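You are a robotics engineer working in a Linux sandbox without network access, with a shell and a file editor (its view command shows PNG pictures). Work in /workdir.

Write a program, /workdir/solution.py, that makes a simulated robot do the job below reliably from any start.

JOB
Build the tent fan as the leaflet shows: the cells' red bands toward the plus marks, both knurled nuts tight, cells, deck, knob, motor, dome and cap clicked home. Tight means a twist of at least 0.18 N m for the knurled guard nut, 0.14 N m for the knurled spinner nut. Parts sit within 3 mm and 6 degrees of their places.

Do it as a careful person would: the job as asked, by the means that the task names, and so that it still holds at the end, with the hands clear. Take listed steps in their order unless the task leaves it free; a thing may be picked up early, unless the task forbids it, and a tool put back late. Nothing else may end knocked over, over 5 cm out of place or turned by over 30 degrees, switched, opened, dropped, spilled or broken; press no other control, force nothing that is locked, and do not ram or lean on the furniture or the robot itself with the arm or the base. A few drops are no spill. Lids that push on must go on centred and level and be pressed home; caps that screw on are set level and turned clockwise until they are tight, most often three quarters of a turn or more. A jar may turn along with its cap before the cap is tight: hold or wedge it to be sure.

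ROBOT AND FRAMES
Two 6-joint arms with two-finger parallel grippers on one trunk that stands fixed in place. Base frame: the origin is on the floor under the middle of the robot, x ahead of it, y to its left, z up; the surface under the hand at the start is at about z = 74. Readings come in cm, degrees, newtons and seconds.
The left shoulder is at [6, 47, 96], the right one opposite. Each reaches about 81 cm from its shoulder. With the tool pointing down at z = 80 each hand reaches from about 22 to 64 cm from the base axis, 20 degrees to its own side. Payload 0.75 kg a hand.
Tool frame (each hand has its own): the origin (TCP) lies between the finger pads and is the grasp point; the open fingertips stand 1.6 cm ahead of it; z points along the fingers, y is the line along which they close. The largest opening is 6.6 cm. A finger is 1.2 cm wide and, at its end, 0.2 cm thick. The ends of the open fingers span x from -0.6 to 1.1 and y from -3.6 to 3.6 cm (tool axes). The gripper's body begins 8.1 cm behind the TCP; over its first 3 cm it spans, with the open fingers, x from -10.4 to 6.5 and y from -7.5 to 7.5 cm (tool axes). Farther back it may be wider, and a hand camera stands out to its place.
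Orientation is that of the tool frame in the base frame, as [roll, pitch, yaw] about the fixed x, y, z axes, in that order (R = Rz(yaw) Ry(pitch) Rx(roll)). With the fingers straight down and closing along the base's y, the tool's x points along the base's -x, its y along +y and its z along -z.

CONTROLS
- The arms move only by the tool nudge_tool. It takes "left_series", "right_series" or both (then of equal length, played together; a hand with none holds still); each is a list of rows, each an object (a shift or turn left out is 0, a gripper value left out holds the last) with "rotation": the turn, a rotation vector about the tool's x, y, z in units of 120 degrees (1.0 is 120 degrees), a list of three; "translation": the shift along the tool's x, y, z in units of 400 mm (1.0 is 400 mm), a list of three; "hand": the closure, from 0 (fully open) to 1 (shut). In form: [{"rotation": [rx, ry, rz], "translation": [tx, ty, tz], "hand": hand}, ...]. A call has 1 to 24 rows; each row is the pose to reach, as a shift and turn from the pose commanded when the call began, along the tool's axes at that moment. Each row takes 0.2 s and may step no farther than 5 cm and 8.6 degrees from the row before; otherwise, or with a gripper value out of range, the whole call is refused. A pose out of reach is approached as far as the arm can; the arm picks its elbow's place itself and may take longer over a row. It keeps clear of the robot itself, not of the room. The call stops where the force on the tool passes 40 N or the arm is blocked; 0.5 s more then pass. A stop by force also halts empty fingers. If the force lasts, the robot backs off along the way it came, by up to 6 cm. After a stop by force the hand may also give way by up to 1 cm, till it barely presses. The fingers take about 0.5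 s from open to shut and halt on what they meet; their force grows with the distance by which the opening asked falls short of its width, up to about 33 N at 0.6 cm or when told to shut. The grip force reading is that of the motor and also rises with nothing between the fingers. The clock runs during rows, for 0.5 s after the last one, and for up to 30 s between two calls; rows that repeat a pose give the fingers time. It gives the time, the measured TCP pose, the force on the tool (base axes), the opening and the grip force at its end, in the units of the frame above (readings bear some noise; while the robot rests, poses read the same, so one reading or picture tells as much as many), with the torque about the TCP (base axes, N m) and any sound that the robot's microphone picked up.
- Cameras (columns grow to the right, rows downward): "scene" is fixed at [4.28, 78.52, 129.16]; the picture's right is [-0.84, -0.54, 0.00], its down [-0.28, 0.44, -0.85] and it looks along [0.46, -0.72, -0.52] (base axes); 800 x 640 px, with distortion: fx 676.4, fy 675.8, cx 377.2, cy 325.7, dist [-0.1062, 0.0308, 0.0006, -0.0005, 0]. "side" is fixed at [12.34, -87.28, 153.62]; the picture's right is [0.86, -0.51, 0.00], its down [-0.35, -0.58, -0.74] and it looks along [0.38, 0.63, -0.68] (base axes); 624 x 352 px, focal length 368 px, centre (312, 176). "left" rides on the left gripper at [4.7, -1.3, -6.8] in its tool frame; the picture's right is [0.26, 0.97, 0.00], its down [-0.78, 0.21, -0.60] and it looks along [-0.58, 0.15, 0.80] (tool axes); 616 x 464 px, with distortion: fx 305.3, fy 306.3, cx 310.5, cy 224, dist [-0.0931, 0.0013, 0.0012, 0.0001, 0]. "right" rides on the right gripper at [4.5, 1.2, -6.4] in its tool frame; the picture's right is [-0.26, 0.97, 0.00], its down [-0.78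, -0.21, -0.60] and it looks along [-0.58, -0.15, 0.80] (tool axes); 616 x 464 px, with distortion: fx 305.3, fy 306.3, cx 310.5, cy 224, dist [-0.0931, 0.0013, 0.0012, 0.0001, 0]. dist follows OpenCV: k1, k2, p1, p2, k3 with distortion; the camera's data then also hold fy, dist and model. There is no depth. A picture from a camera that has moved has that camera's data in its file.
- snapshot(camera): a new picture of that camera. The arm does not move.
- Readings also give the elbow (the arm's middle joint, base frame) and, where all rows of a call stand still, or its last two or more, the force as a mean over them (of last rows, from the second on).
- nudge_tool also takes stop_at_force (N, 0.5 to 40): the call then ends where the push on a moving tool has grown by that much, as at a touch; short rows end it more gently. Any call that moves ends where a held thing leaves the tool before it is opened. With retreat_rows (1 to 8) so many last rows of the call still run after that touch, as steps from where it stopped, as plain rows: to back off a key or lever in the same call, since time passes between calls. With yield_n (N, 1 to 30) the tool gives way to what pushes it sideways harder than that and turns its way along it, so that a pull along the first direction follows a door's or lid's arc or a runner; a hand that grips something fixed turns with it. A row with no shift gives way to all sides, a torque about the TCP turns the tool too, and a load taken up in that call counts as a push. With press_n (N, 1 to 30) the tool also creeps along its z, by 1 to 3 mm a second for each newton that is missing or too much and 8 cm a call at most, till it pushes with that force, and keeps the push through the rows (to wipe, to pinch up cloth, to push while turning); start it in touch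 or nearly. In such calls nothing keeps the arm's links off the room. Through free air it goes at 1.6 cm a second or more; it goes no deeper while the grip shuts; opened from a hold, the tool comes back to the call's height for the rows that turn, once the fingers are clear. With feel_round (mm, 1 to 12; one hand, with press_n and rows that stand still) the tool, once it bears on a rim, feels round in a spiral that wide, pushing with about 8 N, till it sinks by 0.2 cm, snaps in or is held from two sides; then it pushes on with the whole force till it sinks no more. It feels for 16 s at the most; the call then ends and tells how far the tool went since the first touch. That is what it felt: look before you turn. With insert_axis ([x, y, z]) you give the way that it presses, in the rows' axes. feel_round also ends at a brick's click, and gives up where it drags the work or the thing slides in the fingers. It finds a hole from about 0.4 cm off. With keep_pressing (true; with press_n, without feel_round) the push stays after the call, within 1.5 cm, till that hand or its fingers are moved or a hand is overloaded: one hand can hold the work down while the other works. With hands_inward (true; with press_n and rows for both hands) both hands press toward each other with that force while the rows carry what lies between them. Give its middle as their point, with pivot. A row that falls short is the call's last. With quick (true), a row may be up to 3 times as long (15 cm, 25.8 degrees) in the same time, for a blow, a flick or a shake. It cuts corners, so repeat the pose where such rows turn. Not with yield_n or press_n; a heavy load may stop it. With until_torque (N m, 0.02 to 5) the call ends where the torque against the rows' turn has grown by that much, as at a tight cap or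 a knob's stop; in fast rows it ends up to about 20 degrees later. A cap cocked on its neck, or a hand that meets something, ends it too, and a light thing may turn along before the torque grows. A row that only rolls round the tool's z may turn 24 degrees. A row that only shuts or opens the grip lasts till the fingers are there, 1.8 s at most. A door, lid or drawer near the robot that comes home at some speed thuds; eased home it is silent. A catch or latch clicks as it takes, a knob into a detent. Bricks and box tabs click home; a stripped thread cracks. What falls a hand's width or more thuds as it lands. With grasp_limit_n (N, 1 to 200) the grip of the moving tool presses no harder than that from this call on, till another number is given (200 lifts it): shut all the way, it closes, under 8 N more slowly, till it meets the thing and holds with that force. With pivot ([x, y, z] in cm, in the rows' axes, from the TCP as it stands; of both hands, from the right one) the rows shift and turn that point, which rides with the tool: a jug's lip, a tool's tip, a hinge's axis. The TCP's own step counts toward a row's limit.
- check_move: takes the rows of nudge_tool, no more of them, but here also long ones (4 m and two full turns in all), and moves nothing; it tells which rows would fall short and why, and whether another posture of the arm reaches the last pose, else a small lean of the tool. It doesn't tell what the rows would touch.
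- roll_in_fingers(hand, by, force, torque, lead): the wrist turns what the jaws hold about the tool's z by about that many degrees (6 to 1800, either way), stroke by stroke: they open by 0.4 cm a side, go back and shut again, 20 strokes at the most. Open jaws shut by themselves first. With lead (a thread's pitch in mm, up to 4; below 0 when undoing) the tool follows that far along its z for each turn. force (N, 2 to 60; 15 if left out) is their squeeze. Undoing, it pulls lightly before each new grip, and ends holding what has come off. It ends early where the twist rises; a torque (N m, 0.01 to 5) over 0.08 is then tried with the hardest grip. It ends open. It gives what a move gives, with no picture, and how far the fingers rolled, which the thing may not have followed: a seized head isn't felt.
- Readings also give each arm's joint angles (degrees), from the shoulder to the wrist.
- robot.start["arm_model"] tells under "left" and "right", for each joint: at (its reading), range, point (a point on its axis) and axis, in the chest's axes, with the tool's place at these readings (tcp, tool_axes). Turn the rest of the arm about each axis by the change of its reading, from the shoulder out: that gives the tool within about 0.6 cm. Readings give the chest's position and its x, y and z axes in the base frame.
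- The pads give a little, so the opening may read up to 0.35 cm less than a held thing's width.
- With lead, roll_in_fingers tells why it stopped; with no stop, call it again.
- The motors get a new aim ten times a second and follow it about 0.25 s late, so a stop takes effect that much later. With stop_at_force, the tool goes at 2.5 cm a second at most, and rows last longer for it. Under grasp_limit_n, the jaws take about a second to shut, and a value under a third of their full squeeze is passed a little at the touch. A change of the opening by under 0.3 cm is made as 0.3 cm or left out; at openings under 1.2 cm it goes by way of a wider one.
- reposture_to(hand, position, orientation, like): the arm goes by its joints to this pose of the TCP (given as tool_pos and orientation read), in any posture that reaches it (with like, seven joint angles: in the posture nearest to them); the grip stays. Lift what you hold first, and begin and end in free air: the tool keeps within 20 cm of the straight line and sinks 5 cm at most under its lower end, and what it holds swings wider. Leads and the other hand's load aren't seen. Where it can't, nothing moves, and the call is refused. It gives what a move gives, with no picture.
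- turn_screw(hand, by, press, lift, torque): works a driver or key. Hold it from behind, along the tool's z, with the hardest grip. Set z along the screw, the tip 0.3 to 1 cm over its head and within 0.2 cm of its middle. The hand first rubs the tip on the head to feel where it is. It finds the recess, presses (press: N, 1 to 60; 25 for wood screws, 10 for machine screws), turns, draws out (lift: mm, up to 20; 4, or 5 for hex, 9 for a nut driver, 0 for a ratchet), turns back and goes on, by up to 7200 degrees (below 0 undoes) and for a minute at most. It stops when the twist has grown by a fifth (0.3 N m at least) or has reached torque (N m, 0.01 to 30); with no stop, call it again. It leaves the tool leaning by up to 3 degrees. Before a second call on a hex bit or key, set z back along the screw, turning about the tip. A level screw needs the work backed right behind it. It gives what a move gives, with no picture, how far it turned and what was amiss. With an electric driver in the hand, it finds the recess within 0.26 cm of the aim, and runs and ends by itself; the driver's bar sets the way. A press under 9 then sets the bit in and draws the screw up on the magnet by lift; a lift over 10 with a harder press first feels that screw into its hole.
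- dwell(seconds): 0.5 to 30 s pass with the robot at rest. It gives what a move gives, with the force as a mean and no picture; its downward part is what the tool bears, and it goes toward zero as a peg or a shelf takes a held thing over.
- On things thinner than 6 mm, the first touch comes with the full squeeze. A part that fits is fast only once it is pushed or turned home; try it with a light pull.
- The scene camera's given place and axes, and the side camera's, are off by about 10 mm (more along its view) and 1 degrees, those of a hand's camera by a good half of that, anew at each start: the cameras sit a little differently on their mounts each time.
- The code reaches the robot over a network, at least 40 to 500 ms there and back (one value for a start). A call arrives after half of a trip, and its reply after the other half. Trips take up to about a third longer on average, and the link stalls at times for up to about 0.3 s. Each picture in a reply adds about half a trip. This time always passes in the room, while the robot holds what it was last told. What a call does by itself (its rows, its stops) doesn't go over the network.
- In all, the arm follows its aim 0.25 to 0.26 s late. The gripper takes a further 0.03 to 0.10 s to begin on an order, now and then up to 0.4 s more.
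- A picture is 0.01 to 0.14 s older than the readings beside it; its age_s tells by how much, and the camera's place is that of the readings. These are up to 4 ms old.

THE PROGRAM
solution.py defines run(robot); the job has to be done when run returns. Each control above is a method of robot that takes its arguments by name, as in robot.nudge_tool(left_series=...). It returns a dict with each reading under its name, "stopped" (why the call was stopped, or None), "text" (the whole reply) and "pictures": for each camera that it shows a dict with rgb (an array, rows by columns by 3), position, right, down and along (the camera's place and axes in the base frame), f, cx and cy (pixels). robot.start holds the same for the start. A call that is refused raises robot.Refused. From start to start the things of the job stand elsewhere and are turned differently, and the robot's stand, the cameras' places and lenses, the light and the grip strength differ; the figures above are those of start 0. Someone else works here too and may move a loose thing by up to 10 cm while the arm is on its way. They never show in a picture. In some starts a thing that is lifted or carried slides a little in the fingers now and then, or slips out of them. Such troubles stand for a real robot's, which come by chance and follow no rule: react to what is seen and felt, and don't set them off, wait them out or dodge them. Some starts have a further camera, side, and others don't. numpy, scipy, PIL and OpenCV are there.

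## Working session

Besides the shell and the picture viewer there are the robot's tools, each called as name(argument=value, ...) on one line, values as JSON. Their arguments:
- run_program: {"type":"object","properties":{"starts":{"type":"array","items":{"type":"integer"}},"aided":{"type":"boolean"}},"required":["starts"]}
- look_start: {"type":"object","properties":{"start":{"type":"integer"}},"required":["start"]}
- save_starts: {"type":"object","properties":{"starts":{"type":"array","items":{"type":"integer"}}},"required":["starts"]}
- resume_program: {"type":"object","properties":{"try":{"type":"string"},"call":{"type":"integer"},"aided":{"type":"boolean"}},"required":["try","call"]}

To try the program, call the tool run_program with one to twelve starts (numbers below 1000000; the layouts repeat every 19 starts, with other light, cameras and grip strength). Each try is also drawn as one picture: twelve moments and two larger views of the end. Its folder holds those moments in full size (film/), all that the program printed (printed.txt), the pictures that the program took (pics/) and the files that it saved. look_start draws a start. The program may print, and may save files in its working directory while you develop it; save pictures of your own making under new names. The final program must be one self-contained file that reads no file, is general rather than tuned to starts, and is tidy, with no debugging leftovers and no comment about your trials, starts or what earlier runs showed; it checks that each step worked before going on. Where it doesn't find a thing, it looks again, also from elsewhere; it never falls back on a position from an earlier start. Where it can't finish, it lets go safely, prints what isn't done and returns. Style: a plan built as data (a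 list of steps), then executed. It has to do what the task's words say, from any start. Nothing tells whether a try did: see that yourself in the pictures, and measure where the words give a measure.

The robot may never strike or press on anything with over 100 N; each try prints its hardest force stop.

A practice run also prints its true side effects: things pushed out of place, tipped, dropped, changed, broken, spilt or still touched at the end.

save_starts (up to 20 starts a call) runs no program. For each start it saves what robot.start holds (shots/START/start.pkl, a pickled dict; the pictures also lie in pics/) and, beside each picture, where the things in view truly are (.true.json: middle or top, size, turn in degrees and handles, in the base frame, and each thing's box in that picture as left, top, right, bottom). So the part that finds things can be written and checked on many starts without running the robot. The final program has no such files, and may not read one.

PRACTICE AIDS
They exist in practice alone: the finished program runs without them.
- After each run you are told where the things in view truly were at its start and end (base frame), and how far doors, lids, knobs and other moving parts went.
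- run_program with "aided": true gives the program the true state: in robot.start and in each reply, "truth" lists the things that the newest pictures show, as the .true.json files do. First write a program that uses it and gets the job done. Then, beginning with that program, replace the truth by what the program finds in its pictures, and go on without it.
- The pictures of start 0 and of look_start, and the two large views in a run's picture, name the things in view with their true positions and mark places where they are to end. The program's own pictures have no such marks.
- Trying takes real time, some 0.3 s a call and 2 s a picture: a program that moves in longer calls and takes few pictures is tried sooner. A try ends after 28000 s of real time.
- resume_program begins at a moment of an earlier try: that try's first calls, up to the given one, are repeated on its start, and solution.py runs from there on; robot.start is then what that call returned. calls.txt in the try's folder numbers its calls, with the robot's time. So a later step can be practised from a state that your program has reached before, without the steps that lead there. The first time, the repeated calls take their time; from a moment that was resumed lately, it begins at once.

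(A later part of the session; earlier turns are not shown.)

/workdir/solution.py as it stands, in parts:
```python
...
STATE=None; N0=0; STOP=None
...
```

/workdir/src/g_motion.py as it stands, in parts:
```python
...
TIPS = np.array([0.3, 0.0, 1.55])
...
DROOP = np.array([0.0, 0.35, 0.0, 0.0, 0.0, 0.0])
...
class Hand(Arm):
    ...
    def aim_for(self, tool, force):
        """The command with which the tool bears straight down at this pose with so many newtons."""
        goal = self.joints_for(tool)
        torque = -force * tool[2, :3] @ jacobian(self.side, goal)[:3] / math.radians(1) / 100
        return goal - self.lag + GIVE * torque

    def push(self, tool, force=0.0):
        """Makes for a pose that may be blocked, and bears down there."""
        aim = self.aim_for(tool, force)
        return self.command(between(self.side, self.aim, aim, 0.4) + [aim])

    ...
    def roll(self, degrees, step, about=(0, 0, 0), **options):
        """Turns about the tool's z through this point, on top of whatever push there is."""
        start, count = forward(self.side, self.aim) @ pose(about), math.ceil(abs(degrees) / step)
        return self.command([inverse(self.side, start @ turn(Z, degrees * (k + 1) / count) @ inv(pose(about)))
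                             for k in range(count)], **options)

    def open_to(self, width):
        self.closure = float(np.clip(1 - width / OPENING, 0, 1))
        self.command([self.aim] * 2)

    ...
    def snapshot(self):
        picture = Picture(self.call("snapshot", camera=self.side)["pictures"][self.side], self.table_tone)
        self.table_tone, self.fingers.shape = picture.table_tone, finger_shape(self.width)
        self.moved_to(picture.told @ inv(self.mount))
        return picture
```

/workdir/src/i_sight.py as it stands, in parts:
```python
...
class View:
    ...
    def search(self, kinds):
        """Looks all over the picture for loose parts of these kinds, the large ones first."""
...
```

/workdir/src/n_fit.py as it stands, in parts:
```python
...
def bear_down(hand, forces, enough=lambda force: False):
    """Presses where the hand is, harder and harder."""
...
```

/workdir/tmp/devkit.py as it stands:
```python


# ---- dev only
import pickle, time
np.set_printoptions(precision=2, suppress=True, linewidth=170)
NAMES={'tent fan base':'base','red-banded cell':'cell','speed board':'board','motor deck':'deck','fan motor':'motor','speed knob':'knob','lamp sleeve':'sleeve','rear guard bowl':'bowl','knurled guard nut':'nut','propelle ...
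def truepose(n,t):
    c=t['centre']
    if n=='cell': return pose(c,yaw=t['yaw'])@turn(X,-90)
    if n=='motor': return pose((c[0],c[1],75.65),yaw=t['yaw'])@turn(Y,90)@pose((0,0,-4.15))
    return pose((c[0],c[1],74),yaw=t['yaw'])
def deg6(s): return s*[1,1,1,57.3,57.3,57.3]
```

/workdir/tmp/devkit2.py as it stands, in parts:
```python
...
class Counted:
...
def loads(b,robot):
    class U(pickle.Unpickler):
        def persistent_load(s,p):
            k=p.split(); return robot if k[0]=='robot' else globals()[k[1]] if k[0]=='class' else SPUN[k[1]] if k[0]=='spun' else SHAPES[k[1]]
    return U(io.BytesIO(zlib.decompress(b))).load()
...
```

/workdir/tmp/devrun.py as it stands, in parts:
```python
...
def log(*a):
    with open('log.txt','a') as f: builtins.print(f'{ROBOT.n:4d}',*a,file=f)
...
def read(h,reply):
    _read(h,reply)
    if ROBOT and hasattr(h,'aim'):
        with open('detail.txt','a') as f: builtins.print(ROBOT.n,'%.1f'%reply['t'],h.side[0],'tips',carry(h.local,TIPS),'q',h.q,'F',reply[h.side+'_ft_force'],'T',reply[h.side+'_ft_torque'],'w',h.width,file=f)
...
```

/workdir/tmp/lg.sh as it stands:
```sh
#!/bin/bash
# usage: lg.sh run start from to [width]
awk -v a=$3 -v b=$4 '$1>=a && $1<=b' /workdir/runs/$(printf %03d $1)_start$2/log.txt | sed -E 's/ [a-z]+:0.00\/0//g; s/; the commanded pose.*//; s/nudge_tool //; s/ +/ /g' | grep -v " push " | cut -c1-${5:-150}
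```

View /workdir/tmp/m.png

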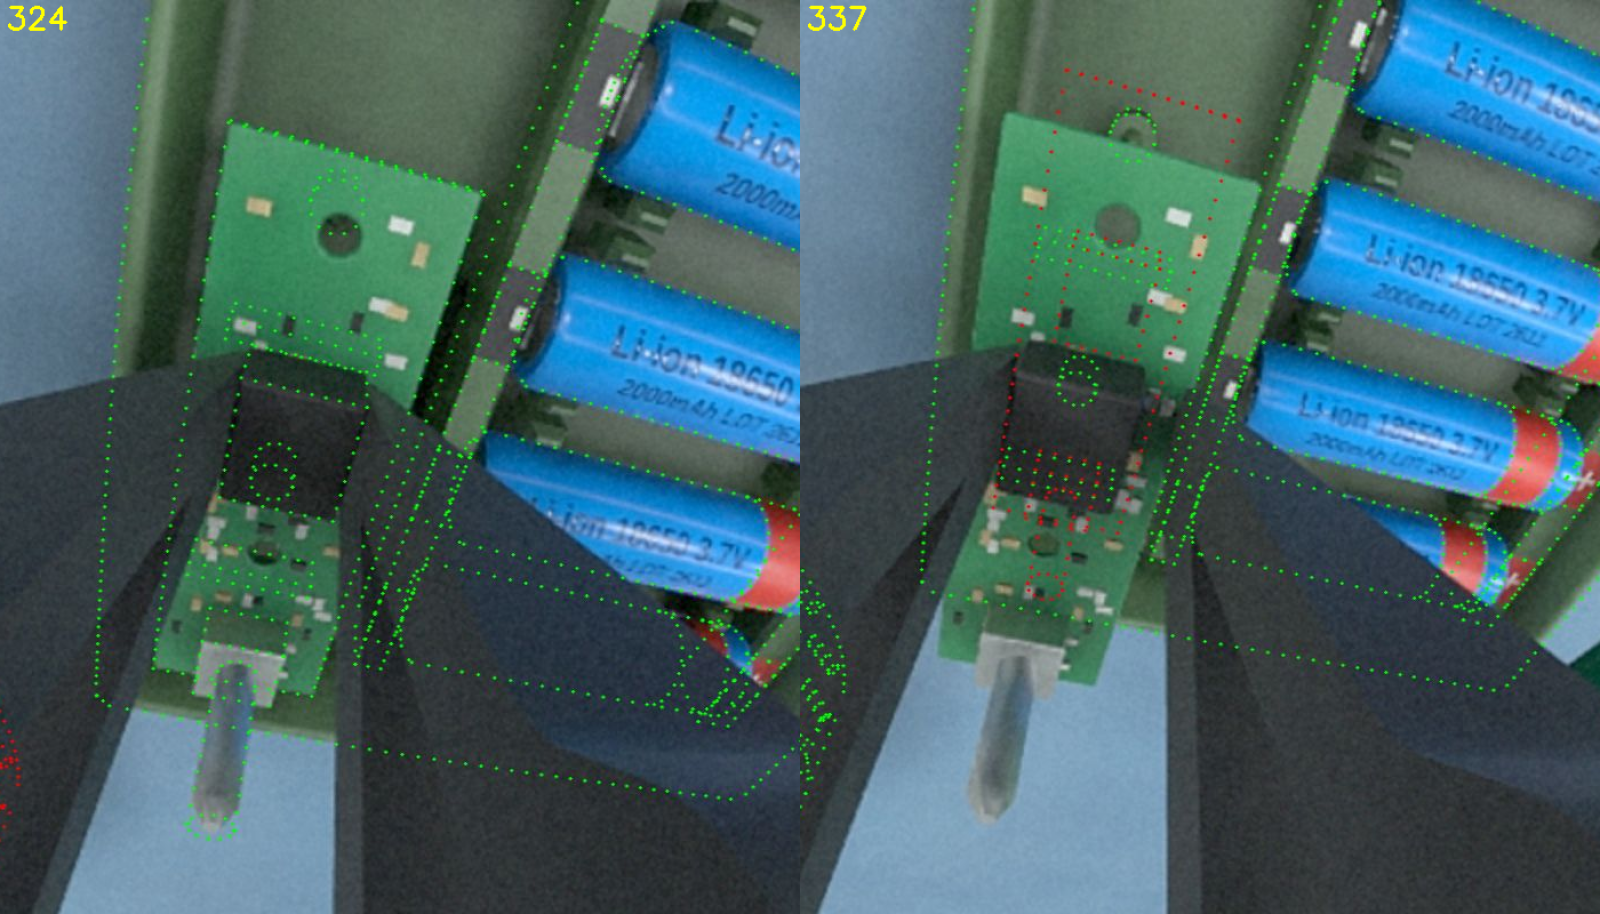

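```bash
cd /workdir && for s in 53 56 59; do a=$(grep "===== 15" runs/049_start$s/log.txt | awk '{print $1}'); echo "== $s $a"; awk -v a=$a '$1>=a+20 && $1<=a+52' runs/049_start$s/log.txt | sed -E 's/ [a-z]+:0.00\/0//g; s/ +/ /g; s/fin:[0-9.]+\/[0-9]+ //' | grep -E "line_up|sink|press|push|descend|heard|TROUBLE|prop:" | cut -c1-150 | head -16; done; grep -E "TROUBLE" runs/049_start{41,44,46,51,55,58,59}/log.txt | cut -c1-150; grep -h -E "heard" runs/049_start46/log.txt | tr '\n' ';'
```

```text
== 53 755
 776 push 0 z 76.99 lag 0.24 F 7.6 
 777 push 0 z 76.98 lag -0.01 F 9.2 
 784 see l prop:0.84/364 
 806 line_up True off [-0.03 -0.1 3.73] tilt 0.3 F 2.7 w 2.8 open 0
== 56 890
 914 line_up True off [-0.01 0.1 3.78] tilt 0.4 F 1.4 w 2.92 open 0
 921 descend 4.08 z 87.56 F 7.9
 922 push 4 z 87.51 lag 0.05 F 10.9 
 923 push 8 z 87.45 lag 0.04 F 14.4 
 923 sink False off [0. 0.2 2.26] tilt 0.6 F 14.4 w 2.9 open 0
 924 push 0 z 87.45 lag -0.00 F 7.6 
 933 line_up True off [-0.06 -0.04 3.81] tilt 0.3 F 1.3 w 2.9 open 0
== 59 1032
1056 line_up True off [0.06 0.02 3.75] tilt 0.1 F 2.8 w 2.77 open 0
1070 descend 4.05 z 86.58 F 12.8
1071 push 4 z 86.58 lag 0.10 F 13.1 
1072 push 8 z 86.56 lag 0.09 F 15.1 
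1072 sink True off [ 0.16 -0.17 0.7 ] tilt 0.9 F 15.1 w 2.77 open 0
1073 push 4 z 86.57 lag 0.11 F 11.3 
1073 press None off [ 0.16 -0.16 0.71] tilt 1.0 F 11.3 w 2.77 open 0
1074 push 0 z 86.58 lag 0.01 F 8.2 
1077 see r bowl:0.82/357 prop:0.74/479 nut:0.51/23 board!2.2 knob!2.0
1077 TROUBLE fit the propeller the propeller does not sit in its place
runs/049_start41/log.txt: 783 TROUBLE fit the propeller the left arm was stopped: stopped in row 7 (left hand): the held thing left the tool; the comm
runs/049_start41/log.txt:1002 TROUBLE tighten the spinner nut the fingers slid off the spinner
runs/049_start44/log.txt: 272 TROUBLE fit the speed board the board is not where it was
runs/049_start59/log.txt: 191 TROUBLE fit cell 2 the left arm was stopped: it fell short
runs/049_start59/log.txt: 970 TROUBLE tighten the guard nut the nut does not get tight
runs/049_start59/log.txt:1077 TROUBLE fit the propeller the propeller does not sit in its place
runs/049_start59/log.txt:1109 TROUBLE fit the propeller the base does not show
runs/049_start59/log.txt:1112 TROUBLE recover the right arm was stopped: stopped in row 13 (right hand): the force on the tool passed its limit at 55 
runs/049_start59/log.txt:1116 TROUBLE recover the right arm was stopped: stopped in row 10 (right hand): the force on the tool passed its limit at 64 
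runs/049_start59/log.txt:1120 TROUBLE recover the right arm was stopped: stopped in row 6 (right hand): the force on the tool passed its limit at 46 N
 112      ## nudge_tool heard: snap; 157      ## nudge_tool heard: snap; 197      ## nudge_tool heard: snap; 238      ## nudge_tool heard: snap; 417      ## nudge_tool heard: snap; 452      ## nudge_tool heard: snap; 531      ## nudge_tool heard: snap; 902      ## nudge_tool heard: pop; 907      ## nudge_tool heard: snap; 923      ## nudge_tool heard: pop;1114      ## nudge_tool heard: snap, snap;1173      ## nudge_tool heard: pop;1174      ## nudge_tool heard: snap, snap;
```

```bash
cd /workdir && cat > tmp/prop.py <<'E'
import re,glob,sys
import numpy as np
for d in sorted(glob.glob('runs/04[59]_start*')):
    L=open(d+'/log.txt').read().split('===== 15')
    if len(L)<2: continue
    seg=L[1].split('=====')[0].splitlines()
    det={}
    for l in open(d+'/detail.txt'):
        m=re.match(r'(\d+) \S+ . tips \[(.*?)\].* F \[(.*?)\]',l)
        det[int(m[1])]=(np.array(m[2].split(),float),np.array(m[3].split(','),float))
    a=None
    for l in seg:
        if 'line_up True' in l: a=int(l.split()[0]); z0=float(re.search(r'off \[(.*?)\]',l)[1].split()[2])
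        if ' sink ' in l and a:
            b=int(l.split()[0]); print(d[5:],l.split()[2],' '.join(f'{z0+det[n][0][2]-det[a][0][2]:.1f}:{det[n][1][2]:.0f}' for n in range(a+1,b+1) if n in det))
E
./py tmp/prop.py
```

```text
045_start19 True 3.5:2 3.3:4 2.9:2 2.7:2 2.5:2 2.1:2 2.0:2 1.7:2 1.5:3 1.2:2 1.0:3 0.7:2 0.5:3 0.2:2 0.1:4 0.1:7 0.0:13
045_start23 True 3.4:2 3.2:2 2.9:3 2.6:1 2.4:3 2.2:4 1.8:3 1.6:2 1.4:3 1.1:2 0.9:2 0.6:3 0.4:3 0.2:3 0.1:5 0.0:7
045_start24 True 3.5:3 3.3:4 3.2:6 2.8:3 2.6:3 2.3:3 2.0:2 1.7:4 1.5:3 1.2:4 1.1:4 0.8:4 0.5:3 0.3:2 0.0:4 0.0:11
045_start26 True 3.5:2 3.3:2 3.2:5 2.8:2 2.6:3 2.3:3 2.1:4 1.8:3 1.5:3 1.3:2 1.0:3 0.7:3 0.4:2 0.3:3 0.0:3 0.0:7
045_start27 True 3.5:3 3.3:2 3.3:6 2.9:2 2.7:3 2.4:3 2.1:3 1.9:3 1.7:4 1.3:2 1.2:3 0.9:3 0.6:4 0.3:3 0.1:3 0.0:7 0.0:12
045_start29 False 3.5:2 3.3:2 3.3:6 2.8:2 2.5:1 2.3:2 2.1:2 1.7:3 1.6:2 1.4:6 1.1:2 0.8:2 0.6:2 0.3:2 0.1:2 0.1:10 0.1:11
045_start29 True 3.6:3 3.3:3 3.1:2 2.8:2 2.6:2 2.4:2 2.1:2 1.9:3 1.6:2 1.3:2 1.1:2 0.8:2 0.5:2 0.3:2 0.1:5 0.1:6 0.0:9
045_start30 True 3.4:2 3.2:2 3.0:2 2.8:2 2.5:3 2.2:1 2.0:3 1.7:3 1.7:8 1.2:2 1.0:2 0.7:3 0.4:2 0.2:2 0.0:6 -0.0:11 -0.1:16
045_start32 False 3.5:2 3.3:2 3.2:6 2.7:3 2.4:2 2.3:3 2.1:6 2.1:11 1.6:1 0.5:1
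045_start32 True 3.5:2 3.3:2 3.0:2 2.8:2 2.5:2 2.2:3 2.0:3 1.7:2 1.5:3 1.2:2 1.0:2 0.7:2 0.5:2 0.3:2 0.1:4 0.1:7
045_start34 False 3.5:3 3.4:6 3.4:12 2.9:2 2.2:4
045_start34 False 3.6:2 3.3:3 3.3:8 2.9:1 2.3:2
045_start34 False 3.5:3 3.4:7 3.3:12 2.9:3 2.3:3
045_start34 False 3.6:2 3.3:3 3.3:7 3.2:12 2.8:2 2.3:4
045_start34 False 3.6:2 3.4:8 3.4:10 3.3:18 3.3:16 2.6:4
045_start34 True 3.5:2 3.3:3 3.1:3 2.8:2 2.6:4 2.3:3 2.0:3 1.8:3 1.5:3 1.4:4 1.1:3 0.7:3 0.6:3 0.3:3 0.1:4 0.1:9
045_start35 False 3.5:2 3.3:2 3.0:3 2.9:2 2.6:3 2.0:3
045_start35 True 3.6:2 3.4:2 3.2:3 2.9:2 2.6:2 2.4:3 2.1:3 1.8:2 1.6:3 1.4:2 1.1:2 0.9:4 0.7:2 0.4:3 0.1:3 0.0:8 0.0:15
045_start40 False 3.5:2 3.2:3 3.2:5 3.2:11 3.1:10 2.4:3
045_start40 True 3.5:3 3.3:2 3.0:2 2.8:3 2.5:2 2.2:2 1.9:2 1.6:2 1.4:2 1.2:2 0.9:3 0.7:3 0.4:4 0.2:2 -0.0:4 -0.0:9 -0.0:16
049_start41 True 3.5:2 3.3:3 3.0:2 2.7:4 2.4:2 2.2:2 1.9:2 1.6:3 1.3:4 1.1:2 0.8:2 0.7:3 0.4:2 0.1:3 0.0:9 0.0:12
049_start44 True 3.5:2 3.3:3 3.2:8 2.7:2 2.5:2 2.3:2 2.2:6 1.7:3 1.5:3 1.2:3 0.9:2 0.8:2 0.5:3 0.3:3 0.0:4 0.0:11 -0.0:19
049_start46 True 3.5:1 3.3:2 3.2:7 2.8:3 2.6:2 2.3:3 2.1:3 1.8:3 1.6:3 1.3:2 1.1:2 0.8:3 0.5:3 0.2:3 0.1:3 0.0:8 0.0:15
049_start51 True 3.5:1 3.3:2 3.1:3 2.8:2 2.5:2 2.3:4 2.0:2 1.7:3 1.5:3 1.2:3 0.9:2 0.8:2 0.5:1 0.3:2 0.0:4 0.0:9
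049_start53 True 3.5:3 3.3:2 3.0:2 2.8:1 2.5:2 2.3:3 2.2:8 1.8:2 1.5:4 1.4:7 1.2:7 1.0:10 0.7:9 0.6:10
049_start55 False 3.5:2 3.3:3 3.2:9 3.2:12 3.1:12 2.5:4
049_start55 False 3.6:2 3.4:3 3.3:11 3.3:12 3.1:13 2.4:3
049_start55 False 3.5:2 3.3:2 3.2:7 2.8:2 2.7:4 2.4:2 2.2:6 2.2:12 1.7:1 1.0:2
049_start55 True 3.6:2 3.3:2 3.1:3 2.8:2 2.5:3 2.4:3 2.1:2 1.8:1 1.6:3 1.4:2 1.1:3 0.8:2 0.5:3 0.3:2 0.1:2 0.0:7 0.0:12
049_start56 False 3.5:2 3.4:4 3.2:6 2.9:3 2.7:2 2.4:2 2.4:8 2.3:11 2.3:14
049_start56 False 3.5:3 3.3:2 3.2:6 2.9:3 2.6:2 2.3:3 2.1:2 1.8:4 1.7:6 1.6:8 1.1:3 0.8:2 0.5:2 0.5:5 0.4:12
049_start58 False 3.6:3 3.4:3 3.2:2 2.9:3 2.6:2 2.4:3 2.2:4 2.2:7 1.7:1 1.0:3
049_start58 False 3.4:1 3.3:2 3.2:7 3.2:11 2.7:2 2.0:3
049_start58 True 3.6:2 3.4:2 3.0:2 2.8:2 2.5:2 2.1:2 1.9:3 1.7:2 1.5:2 1.2:0 1.1:3 0.8:3 0.5:3 0.2:3 -0.0:4 -0.0:12 -0.1:16
049_start59 True 3.5:2 3.1:2 3.0:1 2.6:3 2.5:2 2.2:2 2.0:2 1.7:2 1.5:3 1.3:3 1.0:2 0.8:3 0.7:9 0.7:13 0.7:13 0.7:15
```

```bash
cd /workdir && cat tmp/x3.py; cat build.py; cat tmp/ed.py; ls tmp | head -80 | tr '\n' ' '
```

```text
def run(robot):
    global ROBOT
    ROBOT=robot=Counted(robot,N0); B,i=loads(base64.b64decode(STATE),robot); h=B.builder; seat=PLAN[i].arguments[0]
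    width=GRIPS[seat.kind].width; h.open_to(width+seat.room); point=TIPS*Z
    def tr():
        B.look(h); T={NAMES.get(t['name']):t for t in ROBOT.last['truth']}
        return ' '.join(f"{k} {T[k]['centre']} y{T[k]['yaw']} t{T[k]['tilt']}" for k in ('deck','bowl',seat.kind) if k in T)
    globals()['see_work']=lambda b:b.look(b.builder)
    for k in range(10):
        come_over(B,seat.frame[:3,3]+0.5*Z,-150,point); h.shut(12); z0=h.local[2,3]; f0=h.force
        h.relax(8); f1=h.force
        s=h.roll(300,15,until_torque=0.12); f2=h.force; z1=h.local[2,3]; w=h.width
        h.relax(); h.open_to(width+seat.room)
        if not s: h.roll(-300,23)
        log('X',k,'F',f0,f1,f2,'dz %.2f %.2f'%(z1-z0,h.local[2,3]-z0),'w',w,bool(s),tr(),dict(B.sounds))
        if s: break
    log('X wring',wring(B,seat),tr())
# usage: build.py dev [state.bin] [stop index] | build.py final
import sys,base64
sys.path[:0]=['/workdir','/workdir/tmp']
from dev import *
s=source()
if sys.argv[1]!='final':
    s+=open('tmp/devkit.py').read()+open('tmp/devkit2.py').read().split('def checkpoint')[0]+'STATE=None; N0=0; STOP=None\n'
    for a in sys.argv[2:]:
        if a.endswith('.bin'): s+=f"STATE={base64.b64encode(open(a,'rb').read())!r}; N0={int(os.path.basename(a).split('_')[1])}\n"
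        else: s+=f'STOP={int(a)}\n'
    s+=open('tmp/devrun.py').read()
    if sys.argv[1]!='dev': s+=open(sys.argv[1]).read()
open('solution.py','w').write(s)
# static checks: undefined globals, unknown attributes, unused names
import dis,builtins,types,ast,re
g={}; code=compile(s,'solution.py','exec'); exec(code,g)
def walk(c):
    yield c
    for k in c.co_consts:
        if isinstance(k,types.CodeType): yield from walk(k)
for c in walk(code):
    for i in dis.get_instructions(c):
        if i.opname=='LOAD_GLOBAL' and i.argval not in g and not hasattr(builtins,i.argval): print('UNDEFINED',i.argval,'in',c.co_name)
src=source(); tree=ast.parse(src)
stored={n.attr for n in ast.walk(tree) if isinstance(n,ast.Attribute) and isinstance(n.ctx,ast.Store)}|{n.name for n in ast.walk(tree) if isinstance(n,ast.FunctionDef)}
fields={f for v in g.values() if isinstance(v,type) for f in dir(v)}
for n in ast.walk(tree):
    if isinstance(n,ast.Attribute) and isinstance(n.ctx,ast.Load) and n.attr not in stored|fields and not any(hasattr(m,n.attr) for m in (g['np'],g['np'].ndarray,g['np'].linalg,g['cv2'],g['math'],re,list,dict,str,set,slice,g['np'].ufunc,g['np'].random,g['np'].random.Generator)) and n.attr not in('Refused','start'): print('ATTRIBUTE?',n.attr,n.lineno)
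names=[n.name for n in ast.walk(tree) if isinstance(n,(ast.FunctionDef,ast.ClassDef))]+[t.id for n in tree.body if isinstance(n,ast.Assign) for t in ast.walk(n) if isinstance(t,ast.Name) and isinstance(t.ctx,ast.Store)]
for n in names:
    if len(re.findall(rf'\b{n}\b',src))<2 and not n.startswith('__'): print('UNUSED',n)
for k,l in enumerate(src.split('\n')):
    if len(l)>124: print('LONG',k+1,len(l))
def sub(p,*pairs):
    p='/workdir/'+p; s=open(p).read()
    for a,b in zip(pairs[::2],pairs[1::2]):
        assert a in s,(p,a); s=s.replace(a,b)
    open(p,'w').write(s)
basefits.pkl cal.py cal2.py cal3.py cams.pkl col.pkl colst.py det.pkl det.py devkit.py devkit2.py devrun.py dome.py drift.py e.py e1.py e2.py e3.py e4.py e5.py e6.py e7.py e8.py ed.py err.py err2.py errs.pkl exp1.py fing.py fing2.py fitall.py fitdims.py g.py ins.py l1.py l2.py lay.py lg.sh lq.sh m.png m1.png m2.png mosaic.py off.py old_h_sight.py ov.py plan.py plotdet.py prop.py shapes0.py shares.py src_045 src_before_045 st.py stiff.py sv.py t.py t1.py trv.py tt.py v.py vw.py wid.py x.py x1.py x1a.py x1b.py x2.py x3.py yaw.py z.py 
```

```bash
cd /workdir && rm -rf tmp/src_049 && cp -r src tmp/src_049 && cat > tmp/x4.py <<'E'
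def run(robot):
    global ROBOT
    ROBOT=robot=Counted(robot,1072)
    B,i=loads(base64.b64decode(STATE),robot); h=B.builder; h.read(robot.start); h.closure=1.0; h.lag=DROOP.copy(); h.aim=h.aim_for(h.local,8)
    def tr(tag):
        h.snapshot(); T={NAMES.get(t['name']):t for t in ROBOT.last['truth']}
        print(tag,'z %.2f F %.1f T %.2f w %.2f'%(h.local[2,3],h.force,h.twist,h.width),' '.join(f"{k} {T[k]['centre']} y{T[k]['yaw']} t{T[k]['tilt']}" for k in ('propeller','motor','nut') if k in T),dict(B.sounds))
    tr('start')
    for d in (10,-20,20,-40,60,-30):
        h.roll(d,5,TIPS); tr(f'roll {d}')
    for f in (8,12,16,20):
        bear_down(h,[f]); tr(f'push {f}')
    h.push(h.local); h.open_to(4.1); tr('open')
E
./py build.py tmp/x4.py runs/049_start59/state_1032_15.bin
```

```text
(no output)
```

resume_program(try="049_start59", call=1072, aided=true)

```text
start 59: the program ran to its end; ended at 1764 s after 24 calls; force stops 1, the hardest at 40 N; side effects: tf prop is still touched; picture: runs/050_start59/film.png
truly, at the start (base frame, cm): tent fan base middle [59.5, -8.6, 75.5], turned 153.0 degrees; speed board middle [42.4, -42.2, 75.6], turned -38.0 degrees; lamp sleeve middle [42.9, -9.4, 75.4], turned -3.0 degrees; rear guard bowl middle [51.4, 32.0, 75.9], turned -175.0 degrees; propeller middle [56.0, -26.8, 75.2], turned 175.0 degrees; red-banded cell middle [66.4, 13.7, 74.9], turned -125.0 degrees; red-banded cell middle [33.0, 31.8, 74.9], turned 80.0 degrees; red-banded cell middle [40.4, 11.3, 74.9], turned -168.0 degrees; red-banded cell middle [43.5, -17.0, 74.9], turned -91.0 degrees; motor deck middle [51.5, 10.5, 74.9], turned -90.0 degrees; speed knob middle [31.9, 14.3, 74.7], turned -84.0 degrees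; fan motor middle [33.8, 1.5, 75.6], turned -82.0 degrees; knurled guard nut middle [33.7, -7.1, 74.6], turned 171.0 degrees; knurled spinner nut middle [46.0, -25.4, 74.8], turned 89.0 degrees; domed guard middle [61.2, -50.6, 76.1], turned -10.0 degrees; hub cap middle [38.7, -54.4, 74.7], turned 31.0 degrees
truly, at the end (base frame, cm): tent fan base middle [45.8, -63.8, 75.5], turned 33.0 degrees; speed board middle [49.1, -66.8, 76.8], turned 33.0 degrees; lamp sleeve middle [45.8, -63.8, 78.8], turned -55.0 degrees; rear guard bowl middle [45.7, -63.8, 82.3], turned -20.0 degrees; propeller middle [45.6, -63.8, 83.5], turned 94.0 degrees; red-banded cell middle [43.6, -63.0, 75.6], turned 33.0 degrees; red-banded cell middle [45.9, -61.4, 75.5], turned 34.0 degrees; red-banded cell middle [48.2, -59.9, 75.5], turned 33.0 degrees; red-banded cell middle [41.2, -64.5, 75.5], turned 33.0 degrees; motor deck middle [45.8, -63.8, 77.5], turned 34.0 degrees; speed knob middle [51.6, -65.1, 78.2], turned 155.0 degrees; fan motor middle [45.8, -63.8, 81.5], turned -56.0 degrees; knurled guard nut middle [45.8, -63.8, 81.3], turned 111.0 degrees; knurled spinner nut middle [46.0, -25.4, 74.8], turned 89.0 degrees; domed guard middle [61.2, -50.6, 76.1], turned -10.0 degrees; hub cap middle [38.7, -54.4, 74.7], turned 31.0 degrees
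start z 86.53 F 15.3 T 0.04 w 2.77 propeller [45.6, -63.8, 84.2] y95.0 t1 motor [45.8, -63.8, 81.5] y-59.0 t0 nut [45.8, -63.8, 81.3] y108.0 t0 {'snap': 10, 'pop': 3}
roll 10 z 86.37 F 13.3 T 0.04 w 2.77 propeller [45.6, -63.7, 84.0] y86.0 t1 motor [45.8, -63.8, 81.5] y-59.0 t0 nut [45.8, -63.8, 81.3] y108.0 t0 {'snap': 10, 'pop': 3}
roll -20 z 85.87 F 2.8 T -0.08 w 2.77 propeller [45.5, -63.8, 83.5] y105.0 t1 motor [45.8, -63.8, 81.5] y-59.0 t0 nut [45.8, -63.8, 81.3] y108.0 t0 {'snap': 10, 'pop': 3}
roll 20 z 85.86 F 7.0 T 0.06 w 2.77 propeller [45.6, -63.7, 83.5] y85.0 t1 motor [45.8, -63.8, 81.5] y-59.0 t0 nut [45.8, -63.8, 81.3] y108.0 t0 {'snap': 10, 'pop': 3}
roll -40 z 85.88 F 7.4 T -0.06 w 2.77 propeller [45.5, -63.8, 83.5] y124.0 t2 motor [45.8, -63.8, 81.5] y-59.0 t0 nut [45.8, -63.8, 81.3] y108.0 t0 {'snap': 10, 'pop': 3}
roll 60 z 85.82 F 9.4 T 0.08 w 2.77 propeller [45.7, -63.6, 83.5] y65.0 t0 motor [45.8, -63.8, 81.6] y-59.0 t0 nut [45.8, -63.8, 81.3] y108.0 t0 {'snap': 10, 'pop': 4}
roll -30 z 85.88 F 5.8 T -0.06 w 2.77 propeller [45.5, -63.7, 83.5] y95.0 t1 motor [45.7, -63.7, 81.6] y-56.0 t0 nut [45.7, -63.7, 81.3] y111.0 t0 {'snap': 10, 'pop': 4}
push 8 z 85.84 F 16.7 T 0.04 w 2.77 propeller [45.5, -63.7, 83.5] y95.0 t1 motor [45.8, -63.7, 81.5] y-56.0 t0 nut [45.8, -63.7, 81.3] y111.0 t0 {'snap': 10, 'pop': 4}
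push 12 z 85.81 F 21.4 T -0.01 w 2.77 propeller [45.5, -63.8, 83.5] y95.0 t1 motor [45.8, -63.8, 81.5] y-56.0 t0 nut [45.8, -63.8, 81.3] y111.0 t0 {'snap': 11, 'pop': 4}
push 16 z 85.80 F 28.3 T 0.03 w 2.77 propeller [45.6, -63.8, 83.5] y94.0 t1 motor [45.8, -63.8, 81.5] y-56.0 t0 nut [45.8, -63.8, 81.3] y111.0 t0 {'snap': 11, 'pop': 4}
push 20 z 85.79 F 33.1 T -0.01 w 2.77 propeller [45.6, -63.8, 83.5] y94.0 t1 motor [45.8, -63.8, 81.5] y-56.0 t0 nut [45.8, -63.8, 81.3] y111.0 t0 {'snap': 11, 'pop': 4}
open z 85.76 F 5.0 T 0.01 w 4.07 propeller [45.6, -63.8, 83.5] y94.0 t1 motor [45.8, -63.8, 81.5] y-56.0 t0 nut [45.8, -63.8, 81.3] y111.0 t0 {'snap': 11, 'pop': 4}
```

```bash
cd /workdir && cat > tmp/sinks.py <<'E'
import re,glob,sys,collections
S=collections.defaultdict(list); LU=collections.Counter(); LT=collections.Counter()
for d in sorted(sum((glob.glob(f'runs/{int(r):03d}_start*') for r in sys.argv[1:]),[])):
    step=None
    for l in open(d+'/log.txt'):
        if '=====' in l: step=' '.join(l.split()[3:-2]); step=re.sub(r'cell \d','cell',step)
        if ' line_up ' in l: LU[step]+=1; LT[step]+='True' in l
        if ' sink ' in l:
            o=[float(x) for x in re.search(r'off \[(.*?)\]',l)[1].split()]
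            S[step].append(('True' in l,o,d[5:].replace('_start',':'),l.split()[0],re.search(r'F (\S+)',l)[1]))
for k,v in S.items():
    ok=[x for x in v if x[0]]
    print(k,len(ok),'ok; line_up',LT[k],'/',LU[k],'z ok range %.2f..%.2f'%(min(x[1][2] for x in ok),max(x[1][2] for x in ok)),'lat max %.2f'%max((x[1][0]**2+x[1][1]**2)**.5 for x in ok))
    if 'prop' not in k or len(sys.argv)<3:
        for x in v:
            if not x[0]: print('     ',*x[1:])
E
./py tmp/sinks.py 45 49
```

```text
fit cell 87 ok; line_up 87 / 126 z ok range -0.21..0.89 lat max 0.32
fit the speed board 21 ok; line_up 22 / 39 z ok range -0.07..0.07 lat max 0.25
      [0.02, -0.14, 0.57] 045:23 320 12.9
fit the deck 22 ok; line_up 25 / 31 z ok range 0.03..0.29 lat max 0.32
      [-0.02, 0.33, 0.36] 049:46 367 7.4
      [-0.02, 0.33, 0.34] 049:46 390 8.4
      [-0.07, 0.35, 0.32] 049:56 421 8.2
fit the knob 20 ok; line_up 20 / 26 z ok range 0.10..0.20 lat max 0.28
fit the motor 20 ok; line_up 31 / 35 z ok range -0.03..0.45 lat max 0.20
      [-0.13, 0.33, 0.88] 045:24 506 10.0
      [0.03, 0.03, 0.61] 045:27 474 12.2
      [0.05, -0.04, 0.71] 045:27 490 13.8
      [-0.04, -0.01, 0.63] 045:32 609 14.1
      [0.12, 0.08, 0.88] 045:34 459 19.5
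      [0.04, 0.02, 0.88] 045:34 475 16.7
      [-0.01, 0.03, 0.88] 045:34 491 15.8
      [0.01, 0.05, 0.87] 045:34 506 16.0
      [0.03, 0.05, 0.92] 045:34 522 15.2
      [-0.03, 0.12, 0.81] 045:34 538 19.4
      [-0.06, 0.1, 0.79] 049:46 511 18.7
fit the sleeve 20 ok; line_up 20 / 27 z ok range -0.15..0.36 lat max 0.22
fit the guard bowl 20 ok; line_up 20 / 24 z ok range -0.31..-0.07 lat max 0.26
fit the guard nut 20 ok; line_up 20 / 23 z ok range 0.49..0.92 lat max 0.22
fit the propeller 19 ok; line_up 35 / 36 z ok range -0.06..0.70 lat max 0.29
fit the spinner nut 17 ok; line_up 17 / 21 z ok range 0.51..0.87 lat max 0.22
fit the dome 15 ok; line_up 15 / 20 z ok range 0.10..0.31 lat max 0.26
fit the cap 15 ok; line_up 16 / 17 z ok range 0.06..0.27 lat max 0.32
      [-0.07, 0.17, 0.57] 045:35 1107 13.3
```

```bash
cd /workdir && tmp/lg.sh 49 59 180 215 150; awk '$1>=189 && $1<=191' runs/049_start59/detail.txt; a=$(grep "===== 14" runs/049_start59/log.txt | awk '{print $1}'); tmp/lg.sh 49 59 $a 1032 110 | grep -E "roll|shut|TROUBLE|heard" | grep -v "roll -300" | sed -E 's/stopped in row ([0-9]+).*/STOP\1/' | awk '{printf "%s | ", $0} NR%3==0 {print ""}'
```

```text
 181 come_over [-0.03 0.01 -0.03] q6 13
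 183 ## heard: snap
 184 descend 2.00 z 78.61 F 12.5
 188 see r fin:0.30/194 base:0.81/277 cell:0.80/104 cell:0.79/129 
 188 settle cell [0. 0.06 0.11] tilt 2.8
 188 ===== 5 fit cell 2 380 s
 188 locate cell
 191 TROUBLE fit cell 2 the left arm was stopped: it fell short
 191 recover 
 195 locate base
 199 see r fin:0.65/249 base:0.80/424 cell:0.81/61 cell:0.75/63 
 199 locate cell
 202 see l fin:0.88/281 cell:0.87/73 
 202 pick cell left at [66.18 13.3 74.88] tilt 37 q [ 32. 62. 54. -18. 28. 6.]
 206 see l fin:0.78/300 
 208 see l fin:0.76/300 
 210 see l fin:0.75/298 
 212 land short -0.04 F 3.2
 213 shut 25 w 1.75
 215 see l fin:0.76/246 cell*:0.77/103 
 215 put cell at [ 36. -14. 74.9] w 1.75
189 336.5 l tips [ 25.38  46.84 100.1 ] q [ -1.08 -31.11 127.29  -0.41  81.92   0.28] F [-2.3, -0.9, -1.3] T [-0.04, -0.08, 0.0] w 6.61
190 339.9 r tips [ 25.71 -47.14 100.62] q [  2.04 -29.7  126.67  -0.73  83.27  -4.68] F [3.3, -0.2, 1.2] T [-0.01, -0.15, 0.0] w 0.0
191 344.6 l tips [65.21 13.75 89.15] q [ 25.4   66.93  11.35  12.08  77.75 129.88] F [-2.1, 2.0, 0.1] T [0.04, 0.1, -0.01] w 6.61
 812 shut 12 w 4.1 |  814 roll 300 q6 120 T -0.1 F 5.6 w 4.03 STOP19 |  827 roll 2 q6 -24 T 0.09 F 1.1 w 5.21  | 
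 828 roll 2 q6 -22 T 0.02 F 1.7 w 5.21  |  829 roll 2 q6 -20 T 0.02 F 1.0 w 5.21  |  830 shut 200 w 4.07 | 
 833 ## heard: pop |  833 roll 4 q6 -16 T 0.02 F 14.3 w 4.07  |  834 roll 4 q6 -13 T 0.06 F 14.5 w 4.07  | 
 835 roll 4 q6 -9 T 0.08 F 14.1 w 4.07  |  836 roll 4 q6 -5 T 0.06 F 13.9 w 4.07  |  837 roll 4 q6 -1 T 0.1 F 15.2 w 4.07  | 
 838 roll 4 q6 3 T 0.11 F 16.1 w 4.07  |  839 roll 4 q6 7 T 0.12 F 11.9 w 4.07  |  840 ## heard: snap | 
 840 roll 4 q6 11 T 0.07 F 14.1 w 4.07  |  842 ## heard: pop |  843 ## heard: snap | 
 853 shut 12 w 4.1 |  855 ## heard: pop |  855 roll 300 q6 143 T 0.08 F 11.3 w 4.07  | 
 867 shut 12 w 4.03 |  869 roll 300 q6 144 T 0.03 F 9.8 w 4.03  |  881 shut 12 w 4.07 | 
 883 roll 300 q6 106 T -0.05 F 4.4 w 4.03 STOP19 |  896 roll 2 q6 -24 T 0.04 F 6.0 w 5.21  |  897 roll 2 q6 -22 T 0.09 F 5.8 w 5.21  | 
 898 roll 2 q6 -20 T 0.02 F 4.9 w 5.21  |  899 shut 200 w 4.03 |  904 ## heard: snap | 
 906 roll 4 q6 -18 T 0.17 F 16.2 w 4.03  |  907 roll 4 q6 -14 T 0.14 F 12.4 w 4.03  |  908 roll 4 q6 -10 T 0.2 F 14.4 w 4.03  | 
 909 roll 4 q6 -6 T 0.1 F 14.5 w 4.03  |  910 roll 4 q6 -2 T 0.1 F 14.1 w 4.03  |  911 roll 4 q6 1 T 0.25 F 14.9 w 4.03  | 
 912 roll 4 q6 5 T 0.19 F 15.6 w 4.03  |  913 roll 4 q6 9 T 0.22 F 14.8 w 4.03  |  926 shut 12 w 4.22 | 
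 928 roll 300 q6 143 T 0.13 F 5.0 w 4.1  |  940 shut 12 w 4.14 |  942 roll 300 q6 -109 T -0.03 F 4.0 w 4.14 STOP4 | 
 954 roll 2 q6 -25 T 0.04 F 3.9 w 5.24  |  955 roll 2 q6 -23 T 0.04 F 2.4 w 5.24  |  956 roll 2 q6 -20 T 0.01 F 2.4 w 5.24  | 
 957 shut 200 w 4.07 |  960 roll 4 q6 -17 T 0.06 F 14.8 w 4.07  |  961 roll 4 q6 -13 T 0.07 F 13.4 w 4.07  | 
 962 roll 4 q6 -9 T 0.07 F 13.0 w 4.07  |  963 roll 4 q6 -5 T 0.08 F 10.3 w 4.07  |  964 roll 4 q6 -1 T 0.06 F 11.2 w 4.07  | 
 965 roll 4 q6 3 T 0.05 F 9.8 w 4.07  |  966 roll 4 q6 7 T 0.07 F 11.6 w 4.07  |  967 roll 4 q6 11 T 0.12 F 11.1 w 4.07  | 
 970 TROUBLE tighten the guard nut the nut does not get tight |  988 shut 12 w 4.26 |  990 roll 300 q6 144 T 0.04 F 7.2 w 4.03  | 
1002 shut 12 w 4.03 | 1004 roll 300 q6 126 T -0.13 F 5.3 w 4.03 STOP20 | 1017 roll 2 q6 -24 T 0.05 F 3.9 w 5.21  | 
1018 roll 2 q6 -22 T 0.04 F 3.8 w 5.21  | 1019 roll 2 q6 -20 T 0.08 F 3.0 w 5.21  | 1020 shut 200 w 3.99 | 
1023 roll 4 q6 -16 T 0.09 F 14.2 w 3.99  | 1024 roll 4 q6 -12 T 0.06 F 14.7 w 3.99  | 1025 roll 4 q6 -9 T 0.1 F 14.4 w 3.99  | 
1026 roll 4 q6 -5 T 0.21 F 15.2 w 3.99  | 1027 roll 4 q6 -2 T 0.31 F 15.7 w 3.99  | 1028 roll 4 q6 2 T 0.5 F 14.3 w 3.99  | 
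```

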